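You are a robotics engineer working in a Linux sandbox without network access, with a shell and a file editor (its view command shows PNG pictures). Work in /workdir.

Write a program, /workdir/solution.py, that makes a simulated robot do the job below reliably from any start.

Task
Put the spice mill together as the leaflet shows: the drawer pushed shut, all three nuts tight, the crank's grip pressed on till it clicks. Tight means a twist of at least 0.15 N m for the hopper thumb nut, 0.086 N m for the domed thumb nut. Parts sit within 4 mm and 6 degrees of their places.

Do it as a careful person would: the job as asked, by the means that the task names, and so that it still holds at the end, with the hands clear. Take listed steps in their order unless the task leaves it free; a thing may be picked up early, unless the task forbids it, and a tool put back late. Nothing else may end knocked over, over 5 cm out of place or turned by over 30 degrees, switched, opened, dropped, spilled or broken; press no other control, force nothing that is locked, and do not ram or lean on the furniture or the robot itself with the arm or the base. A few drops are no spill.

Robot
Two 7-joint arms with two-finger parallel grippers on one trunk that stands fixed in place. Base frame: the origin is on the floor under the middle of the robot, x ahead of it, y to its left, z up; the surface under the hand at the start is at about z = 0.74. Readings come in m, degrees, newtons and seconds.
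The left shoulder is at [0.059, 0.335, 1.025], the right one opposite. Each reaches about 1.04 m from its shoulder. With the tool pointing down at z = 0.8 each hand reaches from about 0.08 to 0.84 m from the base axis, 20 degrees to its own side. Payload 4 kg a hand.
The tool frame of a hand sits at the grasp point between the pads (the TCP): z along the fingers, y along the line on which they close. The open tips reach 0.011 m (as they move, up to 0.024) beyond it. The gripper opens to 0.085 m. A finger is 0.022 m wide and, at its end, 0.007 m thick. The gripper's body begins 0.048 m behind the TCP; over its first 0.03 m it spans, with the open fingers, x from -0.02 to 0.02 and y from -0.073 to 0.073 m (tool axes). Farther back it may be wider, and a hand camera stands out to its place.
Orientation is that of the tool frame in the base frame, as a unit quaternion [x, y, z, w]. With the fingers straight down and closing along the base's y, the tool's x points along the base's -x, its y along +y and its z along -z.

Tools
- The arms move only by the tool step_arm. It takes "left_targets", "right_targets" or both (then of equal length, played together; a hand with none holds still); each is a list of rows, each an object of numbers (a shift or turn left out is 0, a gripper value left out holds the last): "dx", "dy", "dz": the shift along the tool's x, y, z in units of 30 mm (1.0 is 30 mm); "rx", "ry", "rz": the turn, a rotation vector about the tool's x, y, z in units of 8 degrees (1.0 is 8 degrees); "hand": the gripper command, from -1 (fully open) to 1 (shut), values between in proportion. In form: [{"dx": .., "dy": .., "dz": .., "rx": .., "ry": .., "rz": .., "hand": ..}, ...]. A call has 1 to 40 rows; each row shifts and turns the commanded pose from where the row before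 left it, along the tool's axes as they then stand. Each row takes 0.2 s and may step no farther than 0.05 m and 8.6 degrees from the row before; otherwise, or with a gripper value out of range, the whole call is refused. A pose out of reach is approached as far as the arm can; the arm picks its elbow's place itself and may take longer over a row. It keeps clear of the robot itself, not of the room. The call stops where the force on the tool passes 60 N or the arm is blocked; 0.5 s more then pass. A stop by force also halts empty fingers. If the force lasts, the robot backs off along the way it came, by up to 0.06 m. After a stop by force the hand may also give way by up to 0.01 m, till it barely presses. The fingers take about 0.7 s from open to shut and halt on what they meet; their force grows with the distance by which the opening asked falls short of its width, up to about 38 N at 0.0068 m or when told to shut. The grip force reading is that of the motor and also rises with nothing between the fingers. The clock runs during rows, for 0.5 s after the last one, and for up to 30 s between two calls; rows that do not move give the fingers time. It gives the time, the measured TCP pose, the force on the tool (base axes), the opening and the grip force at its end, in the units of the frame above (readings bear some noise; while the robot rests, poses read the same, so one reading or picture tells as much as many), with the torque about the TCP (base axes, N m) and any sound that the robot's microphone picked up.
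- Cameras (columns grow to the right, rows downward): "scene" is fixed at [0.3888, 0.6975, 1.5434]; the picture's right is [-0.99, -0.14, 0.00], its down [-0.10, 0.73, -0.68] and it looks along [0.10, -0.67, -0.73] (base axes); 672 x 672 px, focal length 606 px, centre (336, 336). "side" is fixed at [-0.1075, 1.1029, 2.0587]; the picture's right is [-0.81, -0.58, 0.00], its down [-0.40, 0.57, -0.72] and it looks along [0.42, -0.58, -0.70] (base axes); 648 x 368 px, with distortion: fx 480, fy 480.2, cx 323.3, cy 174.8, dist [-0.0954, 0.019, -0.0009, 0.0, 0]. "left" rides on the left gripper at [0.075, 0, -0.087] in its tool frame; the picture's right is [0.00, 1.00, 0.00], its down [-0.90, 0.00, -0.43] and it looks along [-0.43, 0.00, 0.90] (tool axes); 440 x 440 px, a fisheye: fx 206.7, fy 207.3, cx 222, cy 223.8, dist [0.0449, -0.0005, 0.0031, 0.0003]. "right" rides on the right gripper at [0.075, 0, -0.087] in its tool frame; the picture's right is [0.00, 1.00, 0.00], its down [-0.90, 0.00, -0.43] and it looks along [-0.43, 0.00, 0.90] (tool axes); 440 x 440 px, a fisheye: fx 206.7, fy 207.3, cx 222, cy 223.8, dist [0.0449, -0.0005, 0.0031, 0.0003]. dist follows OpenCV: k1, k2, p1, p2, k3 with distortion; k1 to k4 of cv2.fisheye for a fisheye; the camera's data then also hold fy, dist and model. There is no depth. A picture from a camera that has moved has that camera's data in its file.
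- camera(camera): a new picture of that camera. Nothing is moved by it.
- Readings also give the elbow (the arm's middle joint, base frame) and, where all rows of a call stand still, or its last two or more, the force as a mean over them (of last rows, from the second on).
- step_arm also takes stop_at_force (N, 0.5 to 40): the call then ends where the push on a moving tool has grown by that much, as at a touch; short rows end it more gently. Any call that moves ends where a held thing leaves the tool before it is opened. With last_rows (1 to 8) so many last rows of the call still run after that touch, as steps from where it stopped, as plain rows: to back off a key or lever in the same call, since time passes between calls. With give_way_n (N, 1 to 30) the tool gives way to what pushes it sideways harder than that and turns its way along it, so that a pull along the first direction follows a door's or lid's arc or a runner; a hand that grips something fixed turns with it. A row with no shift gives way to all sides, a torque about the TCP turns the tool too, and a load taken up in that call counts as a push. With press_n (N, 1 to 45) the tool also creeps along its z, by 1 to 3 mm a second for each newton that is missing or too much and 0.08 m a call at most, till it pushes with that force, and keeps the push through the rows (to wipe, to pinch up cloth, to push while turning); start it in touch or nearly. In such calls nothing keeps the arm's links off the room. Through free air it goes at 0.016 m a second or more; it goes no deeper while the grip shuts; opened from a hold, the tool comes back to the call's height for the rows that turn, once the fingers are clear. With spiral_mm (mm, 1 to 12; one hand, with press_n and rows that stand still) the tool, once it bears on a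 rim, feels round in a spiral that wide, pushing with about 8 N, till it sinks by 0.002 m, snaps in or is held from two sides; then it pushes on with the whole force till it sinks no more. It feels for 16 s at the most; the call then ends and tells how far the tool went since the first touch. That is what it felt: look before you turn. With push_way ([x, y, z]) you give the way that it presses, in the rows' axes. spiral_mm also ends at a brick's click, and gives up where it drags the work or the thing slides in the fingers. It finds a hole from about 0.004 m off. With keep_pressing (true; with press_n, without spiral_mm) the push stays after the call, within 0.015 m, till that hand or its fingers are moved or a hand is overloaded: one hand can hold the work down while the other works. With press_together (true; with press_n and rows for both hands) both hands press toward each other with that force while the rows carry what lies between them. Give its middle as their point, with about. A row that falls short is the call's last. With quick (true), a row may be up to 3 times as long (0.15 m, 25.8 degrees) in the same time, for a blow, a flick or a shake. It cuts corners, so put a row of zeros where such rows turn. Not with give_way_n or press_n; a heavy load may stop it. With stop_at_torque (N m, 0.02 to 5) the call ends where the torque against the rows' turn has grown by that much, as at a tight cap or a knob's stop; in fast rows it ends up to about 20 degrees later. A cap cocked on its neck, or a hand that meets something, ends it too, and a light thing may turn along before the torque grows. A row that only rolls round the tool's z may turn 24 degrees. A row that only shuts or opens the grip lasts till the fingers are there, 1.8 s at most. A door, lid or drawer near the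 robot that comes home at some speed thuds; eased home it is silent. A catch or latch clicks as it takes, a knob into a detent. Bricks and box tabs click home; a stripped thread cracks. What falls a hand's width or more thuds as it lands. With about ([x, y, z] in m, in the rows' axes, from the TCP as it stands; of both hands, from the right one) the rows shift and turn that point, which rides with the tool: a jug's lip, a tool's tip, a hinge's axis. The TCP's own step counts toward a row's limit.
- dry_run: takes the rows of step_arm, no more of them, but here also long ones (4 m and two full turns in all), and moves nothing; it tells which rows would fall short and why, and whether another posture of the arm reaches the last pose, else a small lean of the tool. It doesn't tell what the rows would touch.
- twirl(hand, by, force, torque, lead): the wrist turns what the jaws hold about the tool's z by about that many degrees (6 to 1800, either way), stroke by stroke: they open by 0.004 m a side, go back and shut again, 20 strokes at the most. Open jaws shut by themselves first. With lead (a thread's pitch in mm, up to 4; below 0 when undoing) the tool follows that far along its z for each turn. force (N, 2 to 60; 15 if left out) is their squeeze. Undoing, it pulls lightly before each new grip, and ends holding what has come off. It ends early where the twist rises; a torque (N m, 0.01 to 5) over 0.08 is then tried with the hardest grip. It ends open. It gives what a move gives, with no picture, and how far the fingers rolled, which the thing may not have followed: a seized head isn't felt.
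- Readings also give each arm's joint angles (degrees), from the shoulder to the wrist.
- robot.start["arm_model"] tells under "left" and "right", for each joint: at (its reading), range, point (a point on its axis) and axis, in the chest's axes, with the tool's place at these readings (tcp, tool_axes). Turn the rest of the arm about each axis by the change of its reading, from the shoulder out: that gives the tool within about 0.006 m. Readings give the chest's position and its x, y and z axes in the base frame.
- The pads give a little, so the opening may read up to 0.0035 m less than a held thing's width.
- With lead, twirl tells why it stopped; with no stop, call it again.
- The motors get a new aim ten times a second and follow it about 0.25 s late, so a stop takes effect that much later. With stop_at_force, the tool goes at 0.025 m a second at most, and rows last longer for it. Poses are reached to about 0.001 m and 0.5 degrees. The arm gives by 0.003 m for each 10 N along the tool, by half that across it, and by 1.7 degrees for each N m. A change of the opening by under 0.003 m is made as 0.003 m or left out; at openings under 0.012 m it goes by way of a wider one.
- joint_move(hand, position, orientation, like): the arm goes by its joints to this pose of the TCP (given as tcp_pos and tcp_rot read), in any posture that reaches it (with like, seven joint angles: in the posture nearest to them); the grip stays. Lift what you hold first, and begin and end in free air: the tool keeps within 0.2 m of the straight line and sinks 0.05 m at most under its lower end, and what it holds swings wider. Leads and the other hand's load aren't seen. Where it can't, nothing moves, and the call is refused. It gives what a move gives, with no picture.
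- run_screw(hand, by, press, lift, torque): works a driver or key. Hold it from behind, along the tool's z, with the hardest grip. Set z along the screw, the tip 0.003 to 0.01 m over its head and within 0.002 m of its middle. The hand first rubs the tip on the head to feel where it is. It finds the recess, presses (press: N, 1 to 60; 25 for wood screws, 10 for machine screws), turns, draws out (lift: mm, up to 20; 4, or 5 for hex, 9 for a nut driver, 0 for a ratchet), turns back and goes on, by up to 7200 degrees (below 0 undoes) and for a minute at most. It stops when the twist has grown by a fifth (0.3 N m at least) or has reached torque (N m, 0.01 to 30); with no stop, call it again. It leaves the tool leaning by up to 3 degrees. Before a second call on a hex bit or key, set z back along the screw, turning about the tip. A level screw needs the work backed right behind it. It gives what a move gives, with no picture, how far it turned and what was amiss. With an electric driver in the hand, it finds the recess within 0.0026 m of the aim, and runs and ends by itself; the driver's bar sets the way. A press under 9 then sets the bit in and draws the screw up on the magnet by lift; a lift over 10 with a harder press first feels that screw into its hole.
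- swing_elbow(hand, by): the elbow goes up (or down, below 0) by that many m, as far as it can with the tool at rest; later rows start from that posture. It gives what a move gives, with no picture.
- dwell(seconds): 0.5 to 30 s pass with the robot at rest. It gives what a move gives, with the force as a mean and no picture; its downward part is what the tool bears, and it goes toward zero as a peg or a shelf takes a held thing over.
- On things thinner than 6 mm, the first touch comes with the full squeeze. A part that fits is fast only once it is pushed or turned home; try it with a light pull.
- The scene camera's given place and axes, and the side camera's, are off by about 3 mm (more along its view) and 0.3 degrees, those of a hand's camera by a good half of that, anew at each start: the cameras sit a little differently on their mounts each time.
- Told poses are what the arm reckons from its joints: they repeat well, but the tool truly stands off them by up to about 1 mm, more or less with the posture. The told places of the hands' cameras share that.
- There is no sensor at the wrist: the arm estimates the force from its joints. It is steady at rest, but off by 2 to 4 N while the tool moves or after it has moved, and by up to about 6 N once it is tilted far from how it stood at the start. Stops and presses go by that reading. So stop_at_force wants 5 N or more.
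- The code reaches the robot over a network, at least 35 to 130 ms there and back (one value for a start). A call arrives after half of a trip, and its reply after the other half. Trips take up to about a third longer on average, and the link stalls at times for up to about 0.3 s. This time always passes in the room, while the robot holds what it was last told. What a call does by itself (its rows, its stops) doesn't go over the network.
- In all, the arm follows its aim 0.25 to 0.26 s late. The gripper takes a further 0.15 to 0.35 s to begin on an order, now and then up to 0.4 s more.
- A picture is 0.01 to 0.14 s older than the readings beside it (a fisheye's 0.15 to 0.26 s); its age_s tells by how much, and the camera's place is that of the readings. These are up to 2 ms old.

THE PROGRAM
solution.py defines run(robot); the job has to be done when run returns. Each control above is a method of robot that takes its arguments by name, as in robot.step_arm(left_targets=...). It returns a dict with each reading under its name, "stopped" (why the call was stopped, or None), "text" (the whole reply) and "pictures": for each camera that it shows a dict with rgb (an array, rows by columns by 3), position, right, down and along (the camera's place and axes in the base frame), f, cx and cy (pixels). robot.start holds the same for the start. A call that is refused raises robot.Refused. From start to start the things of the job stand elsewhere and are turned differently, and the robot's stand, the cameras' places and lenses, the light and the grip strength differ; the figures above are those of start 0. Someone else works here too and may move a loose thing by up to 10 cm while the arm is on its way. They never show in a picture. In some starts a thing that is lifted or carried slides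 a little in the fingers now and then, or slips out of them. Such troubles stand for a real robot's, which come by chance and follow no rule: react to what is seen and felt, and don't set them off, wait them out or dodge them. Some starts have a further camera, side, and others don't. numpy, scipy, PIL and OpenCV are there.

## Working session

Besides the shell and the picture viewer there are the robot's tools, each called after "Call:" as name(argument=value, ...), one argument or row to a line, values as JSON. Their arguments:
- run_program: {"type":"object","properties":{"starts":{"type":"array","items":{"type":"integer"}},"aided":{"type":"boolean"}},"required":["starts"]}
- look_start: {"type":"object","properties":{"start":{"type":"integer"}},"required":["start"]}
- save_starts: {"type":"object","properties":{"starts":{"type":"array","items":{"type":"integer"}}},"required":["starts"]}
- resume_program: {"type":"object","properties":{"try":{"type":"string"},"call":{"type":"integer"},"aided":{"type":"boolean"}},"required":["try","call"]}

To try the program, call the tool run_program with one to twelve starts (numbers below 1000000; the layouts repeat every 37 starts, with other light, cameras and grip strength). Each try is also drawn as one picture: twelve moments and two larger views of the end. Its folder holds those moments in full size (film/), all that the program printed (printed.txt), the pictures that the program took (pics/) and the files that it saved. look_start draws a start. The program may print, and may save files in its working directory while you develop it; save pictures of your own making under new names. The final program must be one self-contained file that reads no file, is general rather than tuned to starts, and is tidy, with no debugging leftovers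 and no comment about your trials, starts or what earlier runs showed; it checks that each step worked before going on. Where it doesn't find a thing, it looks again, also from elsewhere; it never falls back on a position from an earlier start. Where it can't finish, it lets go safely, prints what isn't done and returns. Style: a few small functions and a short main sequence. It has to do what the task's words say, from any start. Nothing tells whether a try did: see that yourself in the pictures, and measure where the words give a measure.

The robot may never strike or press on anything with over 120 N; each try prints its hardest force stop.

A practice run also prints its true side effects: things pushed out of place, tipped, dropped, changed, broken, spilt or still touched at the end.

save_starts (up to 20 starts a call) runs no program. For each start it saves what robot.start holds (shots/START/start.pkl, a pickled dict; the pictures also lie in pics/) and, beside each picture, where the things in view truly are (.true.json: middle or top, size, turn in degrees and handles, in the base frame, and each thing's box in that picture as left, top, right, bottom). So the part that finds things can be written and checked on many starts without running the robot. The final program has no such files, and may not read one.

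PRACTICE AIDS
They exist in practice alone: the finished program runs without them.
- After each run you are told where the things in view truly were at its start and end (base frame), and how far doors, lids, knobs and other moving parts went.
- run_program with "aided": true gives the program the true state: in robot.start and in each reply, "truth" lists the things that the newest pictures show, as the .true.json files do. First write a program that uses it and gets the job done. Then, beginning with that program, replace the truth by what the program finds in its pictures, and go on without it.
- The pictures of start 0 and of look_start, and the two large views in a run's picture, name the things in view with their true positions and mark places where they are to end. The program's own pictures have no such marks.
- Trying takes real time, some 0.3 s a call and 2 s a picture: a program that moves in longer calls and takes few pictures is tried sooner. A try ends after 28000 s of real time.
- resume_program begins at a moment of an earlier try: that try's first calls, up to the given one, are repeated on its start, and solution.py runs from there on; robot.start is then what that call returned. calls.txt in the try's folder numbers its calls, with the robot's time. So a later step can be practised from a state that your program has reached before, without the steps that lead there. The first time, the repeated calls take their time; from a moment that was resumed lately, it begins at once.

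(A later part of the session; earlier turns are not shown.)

Call:
run_program(
  starts=[111,113,127,128,112,115,116,117,118,120,121,130],
)

```text
start 111: the program ran to its end; ended at 1896 s after 819 calls; force stops 0; side effects: none; picture: runs/044_start111/film.png
truly, at the start (base frame, m): mill case middle [0.664, 0.124, 0.794], turned 76.0 degrees; mill drawer middle [0.685, 0.33, 0.774], turned -3.0 degrees; grinding ring middle [0.624, 0.007, 0.76], turned 91.0 degrees; mill spindle middle [0.6, 0.378, 0.795], turned 96.0 degrees; hopper middle [0.63, -0.166, 0.779], turned -96.0 degrees; mill crank middle [0.457, -0.038, 0.77], turned -96.0 degrees; hopper thumb nut middle [0.367, 0.11, 0.751], turned -96.0 degrees; hopper thumb nut middle [0.406, 0.167, 0.76], turned -137.0 degrees; domed thumb nut middle [0.492, 0.161, 0.762], turned -119.0 degrees; crank grip middle [0.529, -0.124, 0.765], turned 111.0 degrees; grey work board middle [0.553, 0.12, 0.75], turned -96.0 degrees
truly, at the end (base frame, m): mill case middle [0.553, 0.122, 0.794], turned 142.0 degrees; mill drawer middle [0.562, 0.132, 0.782], turned 142.0 degrees; grinding ring middle [0.553, 0.121, 0.826], turned 97.0 degrees; mill spindle middle [0.552, 0.122, 0.861], turned 93.0 degrees; hopper middle [0.552, 0.122, 0.845], turned -173.0 degrees; mill crank middle [0.545, 0.164, 0.89], turned 99.0 degrees; hopper thumb nut middle [0.475, 0.113, 0.831], turned 119.0 degrees; hopper thumb nut middle [0.63, 0.131, 0.831], turned -136.0 degrees; domed thumb nut middle [0.552, 0.123, 0.902], turned 153.0 degrees; crank grip middle [0.538, 0.206, 0.904], turned -32.0 degrees; impeller middle [0.529, -0.695, 0.758], turned -90.0 degrees

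start 113: the program ran to its end; ended at 1677 s after 705 calls; force stops 0; side effects: none; picture: runs/044_start113/film.png
truly, at the start (base frame, m): mill case middle [0.578, 0.143, 0.794], turned -90.0 degrees; mill drawer middle [0.402, 0.262, 0.774], turned -39.0 degrees; grinding ring middle [0.605, 0.023, 0.76], turned -108.0 degrees; mill spindle middle [0.753, 0.208, 0.775], turned -163.0 degrees; hopper middle [0.611, -0.089, 0.779], turned -8.0 degrees; mill crank middle [0.464, -0.024, 0.77], turned -90.0 degrees; hopper thumb nut middle [0.576, 0.264, 0.76], turned 4.0 degrees; hopper thumb nut middle [0.405, -0.147, 0.76], turned -83.0 degrees; domed thumb nut middle [0.473, -0.255, 0.75], turned -168.0 degrees; crank grip middle [0.56, -0.259, 0.753], turned 102.0 degrees; grey work board middle [0.543, 0.143, 0.75], turned -90.0 degrees
truly, at the end (base frame, m): mill case middle [0.528, 0.144, 0.794], turned -124.0 degrees; mill drawer middle [0.517, 0.152, 0.782], turned -124.0 degrees; grinding ring middle [0.528, 0.143, 0.826], turned -94.0 degrees; mill spindle middle [0.528, 0.144, 0.861], turned -82.0 degrees; hopper middle [0.529, 0.144, 0.845], turned -79.0 degrees; mill crank middle [0.517, 0.185, 0.89], turned 105.0 degrees; hopper thumb nut middle [0.543, 0.067, 0.831], turned -112.0 degrees; hopper thumb nut middle [0.513, 0.22, 0.831], turned -78.0 degrees; domed thumb nut middle [0.528, 0.145, 0.903], turned -144.0 degrees; crank grip middle [0.506, 0.227, 0.903], turned -13.0 degrees; impeller middle [0.529, -0.695, 0.758], turned -90.0 degrees

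start 127: the program ran to its end; ended at 2765 s after 1336 calls; force stops 0; side effects: none; picture: runs/044_start127/film.png
truly, at the start (base frame, m): mill case middle [0.735, 0.135, 0.794], turned -84.0 degrees; mill drawer middle [0.606, 0.328, 0.774], turned 118.0 degrees; grinding ring middle [0.785, -0.069, 0.748], turned -21.0 degrees; mill spindle middle [0.5, 0.177, 0.795], turned 69.0 degrees; hopper middle [0.687, -0.24, 0.779], turned 70.0 degrees; mill crank middle [0.51, -0.104, 0.77], turned -97.0 degrees; hopper thumb nut middle [0.412, 0.098, 0.751], turned -114.0 degrees; hopper thumb nut middle [0.455, -0.034, 0.76], turned -69.0 degrees; domed thumb nut middle [0.456, -0.246, 0.75], turned 91.0 degrees; crank grip middle [0.514, -0.271, 0.752], turned -151.0 degrees; grey work board middle [0.61, 0.052, 0.75], turned -97.0 degrees
truly, at the end (base frame, m): mill case middle [0.597, 0.045, 0.794], turned 153.0 degrees; mill drawer middle [0.604, 0.058, 0.782], turned 153.0 degrees; grinding ring middle [0.597, 0.045, 0.826], turned -20.0 degrees; mill spindle middle [0.598, 0.044, 0.861], turned 24.0 degrees; hopper middle [0.597, 0.045, 0.845], turned 18.0 degrees; mill crank middle [0.615, 0.006, 0.89], turned -65.0 degrees; hopper thumb nut middle [0.672, 0.069, 0.831], turned 25.0 degrees; hopper thumb nut middle [0.523, 0.021, 0.831], turned -106.0 degrees; domed thumb nut middle [0.598, 0.044, 0.902], turned 166.0 degrees; crank grip middle [0.634, -0.033, 0.904], turned -98.0 degrees

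start 128: the program ran to its end; ended at 1486 s after 584 calls; force stops 0; side effects: none; picture: runs/044_start128/film.png
truly, at the start (base frame, m): mill case middle [0.71, 0.13, 0.794], turned 89.0 degrees; mill drawer middle [0.608, 0.353, 0.774], turned 143.0 degrees; grinding ring middle [0.736, 0.373, 0.76], turned 45.0 degrees; mill spindle middle [0.586, 0.057, 0.795], turned 78.0 degrees; hopper middle [0.75, -0.16, 0.779], turned 105.0 degrees; mill crank middle [0.548, -0.085, 0.77], turned -90.0 degrees; hopper thumb nut middle [0.494, -0.31, 0.748], turned 145.0 degrees; hopper thumb nut middle [0.54, 0.094, 0.76], turned -71.0 degrees; domed thumb nut middle [0.614, -0.142, 0.762], turned -149.0 degrees; crank grip middle [0.48, -0.074, 0.765], turned 115.0 degrees; grey work board middle [0.628, 0.082, 0.75], turned -90.0 degrees
truly, at the end (base frame, m): mill case middle [0.535, 0.094, 0.794], turned 104.0 degrees; mill drawer middle [0.549, 0.097, 0.782], turned 104.0 degrees; grinding ring middle [0.534, 0.094, 0.826], turned -4.0 degrees; mill spindle middle [0.535, 0.095, 0.861], turned 53.0 degrees; hopper middle [0.534, 0.095, 0.845], turned -32.0 degrees; mill crank middle [0.556, 0.131, 0.89], turned 59.0 degrees; hopper thumb nut middle [0.601, 0.054, 0.831], turned 141.0 degrees; hopper thumb nut middle [0.468, 0.135, 0.831], turned -109.0 degrees; domed thumb nut middle [0.535, 0.095, 0.902], turned 143.0 degrees; crank grip middle [0.578, 0.168, 0.904], turned -18.0 degrees

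start 112: the program ran to its end; ended at 2793 s after 1078 calls; force stops 0; side effects: none; picture: runs/044_start112/film.png
truly, at the start (base frame, m): mill case middle [0.56, 0.149, 0.794], turned -90.0 degrees; mill drawer middle [0.481, 0.351, 0.774], turned 67.0 degrees; grinding ring middle [0.699, 0.374, 0.756], turned -16.0 degrees; mill spindle middle [0.431, 0.21, 0.795], turned -176.0 degrees; hopper middle [0.59, -0.055, 0.779], turned -99.0 degrees; mill crank middle [0.447, -0.018, 0.77], turned -90.0 degrees; hopper thumb nut middle [0.744, 0.114, 0.748], turned 89.0 degrees; hopper thumb nut middle [0.486, 0.003, 0.76], turned -37.0 degrees; domed thumb nut middle [0.49, -0.094, 0.762], turned -168.0 degrees; crank grip middle [0.442, -0.228, 0.753], turned -140.0 degrees; grey work board middle [0.525, 0.149, 0.75], turned -90.0 degrees
truly, at the end (base frame, m): mill case middle [0.525, 0.094, 0.794], turned 118.0 degrees; mill drawer middle [0.537, 0.101, 0.782], turned 119.0 degrees; grinding ring middle [0.525, 0.094, 0.826], turned -122.0 degrees; mill spindle middle [0.524, 0.094, 0.861], turned 163.0 degrees; hopper middle [0.524, 0.094, 0.845], turned 163.0 degrees; mill crank middle [0.447, -0.018, 0.77], turned -90.0 degrees; hopper thumb nut middle [0.6, 0.071, 0.831], turned 55.0 degrees; hopper thumb nut middle [0.45, 0.116, 0.831], turned -80.0 degrees; domed thumb nut middle [0.49, -0.094, 0.762], turned -168.0 degrees; crank grip middle [0.442, -0.228, 0.753], turned -140.0 degrees; impeller middle [0.529, -0.645, 0.758], turned -90.0 degrees; grey work board middle [0.526, 0.149, 0.75], turned -90.0 degrees; impeller thumb nut middle [0.629, -0.59, 0.754], turned -90.0 degrees

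start 115: the program ran to its end; ended at 1707 s after 661 calls; force stops 0; side effects: none; picture: runs/044_start115/film.png
truly, at the start (base frame, m): mill case middle [0.559, 0.001, 0.794], turned -91.0 degrees; mill drawer middle [0.525, 0.182, 0.774], turned -14.0 degrees; grinding ring middle [0.529, -0.114, 0.76], turned -1.0 degrees; mill spindle middle [0.65, 0.214, 0.795], turned -106.0 degrees; hopper middle [0.552, -0.32, 0.776], turned -32.0 degrees; mill crank middle [0.441, -0.164, 0.77], turned -91.0 degrees; hopper thumb nut middle [0.427, -0.286, 0.76], turned -27.0 degrees; hopper thumb nut middle [0.741, 0.029, 0.748], turned -111.0 degrees; domed thumb nut middle [0.373, -0.157, 0.762], turned 140.0 degrees; crank grip middle [0.676, -0.011, 0.764], turned 15.0 degrees; grey work board middle [0.524, 0.001, 0.75], turned -91.0 degrees
truly, at the end (base frame, m): mill case middle [0.561, 0.0, 0.794], turned -92.0 degrees; mill drawer middle [0.547, 0.001, 0.782], turned -92.0 degrees; grinding ring middle [0.561, 0.001, 0.826], turned -33.0 degrees; mill spindle middle [0.562, -0.001, 0.861], turned -157.0 degrees; hopper middle [0.562, 0.0, 0.845], turned 133.0 degrees; mill crank middle [0.583, -0.037, 0.889], turned -59.0 degrees; hopper thumb nut middle [0.508, 0.058, 0.831], turned -18.0 degrees; hopper thumb nut middle [0.614, -0.057, 0.831], turned -169.0 degrees; domed thumb nut middle [0.562, -0.001, 0.903], turned 162.0 degrees; crank grip middle [0.605, -0.075, 0.903], turned 17.0 degrees

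start 116: the program ran to its end; ended at 1574 s after 629 calls; force stops 0; side effects: none; picture: runs/044_start116/film.png
truly, at the start (base frame, m): mill case middle [0.681, 0.06, 0.794], turned 171.0 degrees; mill drawer middle [0.416, 0.027, 0.774], turned 171.0 degrees; grinding ring middle [0.477, 0.213, 0.76], turned -86.0 degrees; mill spindle middle [0.64, 0.376, 0.749], turned -172.0 degrees; hopper middle [0.485, -0.345, 0.774], turned 99.0 degrees; mill crank middle [0.489, -0.159, 0.77], turned -90.0 degrees; hopper thumb nut middle [0.644, -0.249, 0.76], turned 115.0 degrees; hopper thumb nut middle [0.681, -0.201, 0.76], turned 166.0 degrees; domed thumb nut middle [0.617, -0.188, 0.762], turned 164.0 degrees; crank grip middle [0.528, -0.099, 0.765], turned -169.0 degrees; grey work board middle [0.569, 0.007, 0.75], turned -90.0 degrees
truly, at the end (base frame, m): mill case middle [0.597, 0.023, 0.794], turned -113.0 degrees; mill drawer middle [0.584, 0.028, 0.782], turned -113.0 degrees; grinding ring middle [0.597, 0.023, 0.826], turned -111.0 degrees; mill spindle middle [0.598, 0.022, 0.862], turned -157.0 degrees; hopper middle [0.598, 0.022, 0.845], turned -68.0 degrees; mill crank middle [0.619, -0.016, 0.889], turned -61.0 degrees; hopper thumb nut middle [0.568, 0.095, 0.831], turned 114.0 degrees; hopper thumb nut middle [0.626, -0.05, 0.831], turned 134.0 degrees; domed thumb nut middle [0.598, 0.021, 0.903], turned 96.0 degrees; crank grip middle [0.64, -0.054, 0.902], turned 174.0 degrees

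start 117: the program ran to its end; ended at 1455 s after 589 calls; force stops 0; side effects: none; picture: runs/044_start117/film.png
truly, at the start (base frame, m): mill case middle [0.575, 0.022, 0.794], turned -54.0 degrees; mill drawer middle [0.334, 0.202, 0.774], turned 161.0 degrees; grinding ring middle [0.574, 0.295, 0.76], turned -36.0 degrees; mill spindle middle [0.687, 0.17, 0.783], turned 113.0 degrees; hopper middle [0.616, -0.253, 0.779], turned -108.0 degrees; mill crank middle [0.411, -0.146, 0.77], turned -88.0 degrees; hopper thumb nut middle [0.376, 0.054, 0.76], turned -140.0 degrees; hopper thumb nut middle [0.338, -0.062, 0.76], turned 15.0 degrees; domed thumb nut middle [0.33, -0.142, 0.762], turned 40.0 degrees; crank grip middle [0.516, -0.328, 0.753], turned -77.0 degrees; grey work board middle [0.485, 0.024, 0.75], turned -88.0 degrees; leaflet middle [0.836, -0.011, 0.873], turned -86.0 degrees
truly, at the end (base frame, m): mill case middle [0.565, 0.029, 0.794], turned -74.0 degrees; mill drawer middle [0.551, 0.025, 0.782], turned -74.0 degrees; grinding ring middle [0.565, 0.029, 0.826], turned -65.0 degrees; mill spindle middle [0.566, 0.03, 0.861], turned 52.0 degrees; hopper middle [0.566, 0.029, 0.845], turned 151.0 degrees; mill crank middle [0.588, 0.066, 0.89], turned 59.0 degrees; hopper thumb nut middle [0.633, -0.009, 0.831], turned 156.0 degrees; hopper thumb nut middle [0.497, 0.067, 0.831], turned 26.0 degrees; domed thumb nut middle [0.566, 0.03, 0.902], turned 64.0 degrees; crank grip middle [0.61, 0.103, 0.904], turned -19.0 degrees

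start 118: the program ran to its end; ended at 1999 s after 674 calls; force stops 0; side effects: none; picture: runs/044_start118/film.png
truly, at the start (base frame, m): mill case middle [0.58, -0.017, 0.794], turned -95.0 degrees; mill drawer middle [0.472, 0.16, 0.774], turned 11.0 degrees; grinding ring middle [0.626, 0.269, 0.76], turned -149.0 degrees; mill spindle middle [0.774, 0.052, 0.749], turned -106.0 degrees; hopper middle [0.626, -0.301, 0.779], turned 64.0 degrees; mill crank middle [0.451, -0.174, 0.77], turned -95.0 degrees; hopper thumb nut middle [0.424, -0.345, 0.748], turned 90.0 degrees; hopper thumb nut middle [0.703, -0.056, 0.76], turned 123.0 degrees; domed thumb nut middle [0.469, -0.025, 0.762], turned 11.0 degrees; crank grip middle [0.369, -0.268, 0.765], turned -104.0 degrees; grey work board middle [0.545, -0.014, 0.75], turned -95.0 degrees
truly, at the end (base frame, m): mill case middle [0.578, -0.015, 0.794], turned -99.0 degrees; mill drawer middle [0.564, -0.013, 0.782], turned -99.0 degrees; grinding ring middle [0.578, -0.014, 0.826], turned 171.0 degrees; mill spindle middle [0.578, -0.015, 0.861], turned -163.0 degrees; hopper middle [0.578, -0.014, 0.845], turned 126.0 degrees; mill crank middle [0.595, -0.054, 0.89], turned -66.0 degrees; hopper thumb nut middle [0.624, -0.077, 0.831], turned 71.0 degrees; hopper thumb nut middle [0.532, 0.048, 0.831], turned 131.0 degrees; domed thumb nut middle [0.578, -0.015, 0.902], turned -21.0 degrees; crank grip middle [0.612, -0.093, 0.904], turned -85.0 degrees

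start 120: the program ran to its end; ended at 1487 s after 599 calls; force stops 0; side effects: none; picture: runs/044_start120/film.png
truly, at the start (base frame, m): mill case middle [0.545, -0.024, 0.794], turned -90.0 degrees; mill drawer middle [0.454, 0.202, 0.774], turned 146.0 degrees; grinding ring middle [0.659, 0.011, 0.76], turned 115.0 degrees; mill spindle middle [0.747, 0.218, 0.749], turned 94.0 degrees; hopper middle [0.587, -0.315, 0.779], turned -54.0 degrees; mill crank middle [0.43, -0.191, 0.77], turned -90.0 degrees; hopper thumb nut middle [0.463, -0.375, 0.748], turned -174.0 degrees; hopper thumb nut middle [0.357, -0.339, 0.748], turned 33.0 degrees; domed thumb nut middle [0.426, -0.03, 0.762], turned 84.0 degrees; crank grip middle [0.489, -0.133, 0.765], turned 73.0 degrees; grey work board middle [0.51, -0.024, 0.75], turned -90.0 degrees
truly, at the end (base frame, m): mill case middle [0.549, -0.022, 0.794], turned -91.0 degrees; mill drawer middle [0.535, -0.021, 0.782], turned -91.0 degrees; grinding ring middle [0.549, -0.021, 0.826], turned 154.0 degrees; mill spindle middle [0.55, -0.022, 0.861], turned -68.0 degrees; hopper middle [0.55, -0.021, 0.845], turned -46.0 degrees; mill crank middle [0.57, -0.059, 0.89], turned -62.0 degrees; hopper thumb nut middle [0.604, -0.077, 0.831], turned 174.0 degrees; hopper thumb nut middle [0.495, 0.034, 0.831], turned -35.0 degrees; domed thumb nut middle [0.551, -0.023, 0.903], turned 69.0 degrees; crank grip middle [0.591, -0.098, 0.903], turned -121.0 degrees

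start 121: the program ran to its end; ended at 1553 s after 637 calls; force stops 0; side effects: none; picture: runs/044_start121/film.png
truly, at the start (base frame, m): mill case middle [0.663, 0.378, 0.794], turned 22.0 degrees; mill drawer middle [0.487, 0.163, 0.774], turned 164.0 degrees; grinding ring middle [0.643, -0.099, 0.76], turned 36.0 degrees; mill spindle middle [0.496, 0.308, 0.795], turned -55.0 degrees; hopper middle [0.696, 0.083, 0.779], turned 134.0 degrees; mill crank middle [0.555, -0.091, 0.77], turned -85.0 degrees; hopper thumb nut middle [0.659, 0.255, 0.76], turned 86.0 degrees; hopper thumb nut middle [0.516, -0.105, 0.76], turned -148.0 degrees; domed thumb nut middle [0.506, 0.005, 0.762], turned -105.0 degrees; crank grip middle [0.486, -0.313, 0.753], turned -148.0 degrees; grey work board middle [0.62, 0.082, 0.75], turned -85.0 degrees
truly, at the end (base frame, m): mill case middle [0.534, 0.14, 0.794], turned -73.0 degrees; mill drawer middle [0.52, 0.135, 0.782], turned -73.0 degrees; grinding ring middle [0.534, 0.139, 0.826], turned 53.0 degrees; mill spindle middle [0.534, 0.139, 0.861], turned -122.0 degrees; hopper middle [0.534, 0.139, 0.845], turned 152.0 degrees; mill crank middle [0.554, 0.177, 0.89], turned 62.0 degrees; hopper thumb nut middle [0.465, 0.176, 0.831], turned 40.0 degrees; hopper thumb nut middle [0.603, 0.103, 0.831], turned 174.0 degrees; domed thumb nut middle [0.534, 0.14, 0.902], turned -153.0 degrees; crank grip middle [0.574, 0.215, 0.904], turned -52.0 degrees

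start 130: the program ran to its end; ended at 1587 s after 641 calls; force stops 0; side effects: none; picture: runs/044_start130/film.png
truly, at the start (base frame, m): mill case middle [0.712, 0.082, 0.794], turned -92.0 degrees; mill drawer middle [0.528, 0.205, 0.774], turned 9.0 degrees; grinding ring middle [0.67, 0.207, 0.76], turned -31.0 degrees; mill spindle middle [0.764, 0.379, 0.795], turned 116.0 degrees; hopper middle [0.76, -0.111, 0.779], turned -92.0 degrees; mill crank middle [0.591, -0.081, 0.77], turned -92.0 degrees; hopper thumb nut middle [0.661, -0.101, 0.76], turned -97.0 degrees; hopper thumb nut middle [0.6, 0.061, 0.76], turned 127.0 degrees; domed thumb nut middle [0.512, -0.093, 0.762], turned 25.0 degrees; crank grip middle [0.598, 0.008, 0.764], turned -177.0 degrees; grey work board middle [0.678, 0.083, 0.75], turned -92.0 degrees
truly, at the end (base frame, m): mill case middle [0.604, 0.041, 0.794], turned -99.0 degrees; mill drawer middle [0.59, 0.043, 0.782], turned -99.0 degrees; grinding ring middle [0.603, 0.041, 0.826], turned -38.0 degrees; mill spindle middle [0.604, 0.041, 0.861], turned 21.0 degrees; hopper middle [0.603, 0.041, 0.845], turned 126.0 degrees; mill crank middle [0.62, 0.002, 0.89], turned -67.0 degrees; hopper thumb nut middle [0.558, 0.104, 0.831], turned -141.0 degrees; hopper thumb nut middle [0.65, -0.022, 0.831], turned 110.0 degrees; domed thumb nut middle [0.604, 0.041, 0.902], turned -28.0 degrees; crank grip middle [0.637, -0.038, 0.904], turned -92.0 degrees
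```

```bash
cd /workdir; cat tools/tr.sh; bash tools/tr.sh 044 | cut -c1-230 | head -70
```

```text
for d in runs/$1_*; do echo "== ${d##*_}: $(grep -c STEP $d/log.txt) steps; $(grep -ho 'OFFSET [-0-9]*' $d/log.txt | tr '\n' ' ') $(grep -h TIGHT $d/log.txt | sed 's/.* //' | tr '\n' ' ')"; grep -E "TROUBLE|GAVE|CRASH" $d/log.txt | sed "s/^\[\([0-9]*\) [0-9]*s\] TROUBLE/\1/; s/'//g; s/, line, follow, check_load//" | cut -c1-150 | uniq -c -f1 | sed 's/^ *//' | head -${2:-9}; done
== start111: 13 steps;  2143.0 2143.0 2191.0952327561363 
1 200 the domed nut is not where it was [place_case, set_aside, pick, come_down, sight]
== start112: 10 steps;  7006.0 2145.0 
2 331 the first nut did not get tight [fit_nut, tighten]
10 563 there is no way to take hold of the crank [fit_crank, mount, fetch, set_aside]
1 [1072 2778s] GAVE UP set the crank on
== start113: 13 steps;  2151.0 2151.0 2169.012548660865 
1 449 the domed nut slipped out of the fingers [fit_dome, mount, lower, go, follow, check_load]
1 498 the domed nut is not where it was [fit_dome, mount, fetch, pick, come_down, sight]
== start115: 13 steps;  2575.0 2128.0 2144.572909228443 
== start116: 13 steps;  2128.0 2134.0 2167.944661620003 
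== start117: 13 steps;  2129.0 2155.0 2120.910529663889 
== start118: 13 steps;  2602.0 3691.0 2201.2965799701033 
1 418 the second nut did not get tight [fit_nut, tighten]
== start120: 13 steps;  2156.0 2138.0 2182.1556302364716 
== start121: 13 steps;  2161.0 2141.0 2192.50300684745 
1 317 the second nut is not where it was [fit_nut, mount, fetch, pick, come_down, sight]
== start127: 13 steps;  2154.0 2114.0 2202.1419148596765 
1 153 the case slipped out of the fingers [place_case, put_down, go, follow, check_load]
1 158 the left hand did not get to its goal: None [survey, tour_board, tour, go]
1 256 the case slipped out of the fingers [place_case, put_down, go, follow, check_load]
1 261 the left hand did not get to its goal: None [survey, tour_board, tour, go]
2 376 the case slipped out of the fingers [place_case, put_down, go, follow, check_load]
1 631 the fingers did not close on the ring [mount, fetch, set_aside, pick]
1 924 the case is not where it was [fit_nut, mount, lower, sight]
== start128: 13 steps;  2197.0 2147.0 2178.337147425042 
== start130: 13 steps;  2123.0 2132.0 2202.4238277700174 
```

```bash
cd /workdir; ls; wc -l src/*; cat tools/tr.sh; ls tries 2>/dev/null | tail -5
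```

```text
b
exp
layouts
pics
runs
shots
solution.py
src
start0
tools
  215 src/a_geometry.py
  171 src/b_parts.py
  149 src/c_vision.py
  227 src/d_arm.py
   89 src/e_bench.py
  166 src/f_search.py
  188 src/g_plan.py
  308 src/h_skills.py
  323 src/i_steps.py
 1836 total
for d in runs/$1_*; do echo "== ${d##*_}: $(grep -c STEP $d/log.txt) steps; $(grep -ho 'OFFSET [-0-9]*' $d/log.txt | tr '\n' ' ') $(grep -h TIGHT $d/log.txt | sed 's/.* //' | tr '\n' ' ')"; grep -E "TROUBLE|GAVE|CRASH" $d/log.txt | sed "s/^\[\([0-9]*\) [0-9]*s\] TROUBLE/\1/; s/'//g; s/, line, follow, check_load//" | cut -c1-150 | uniq -c -f1 | sed 's/^ *//' | head -${2:-9}; done
```

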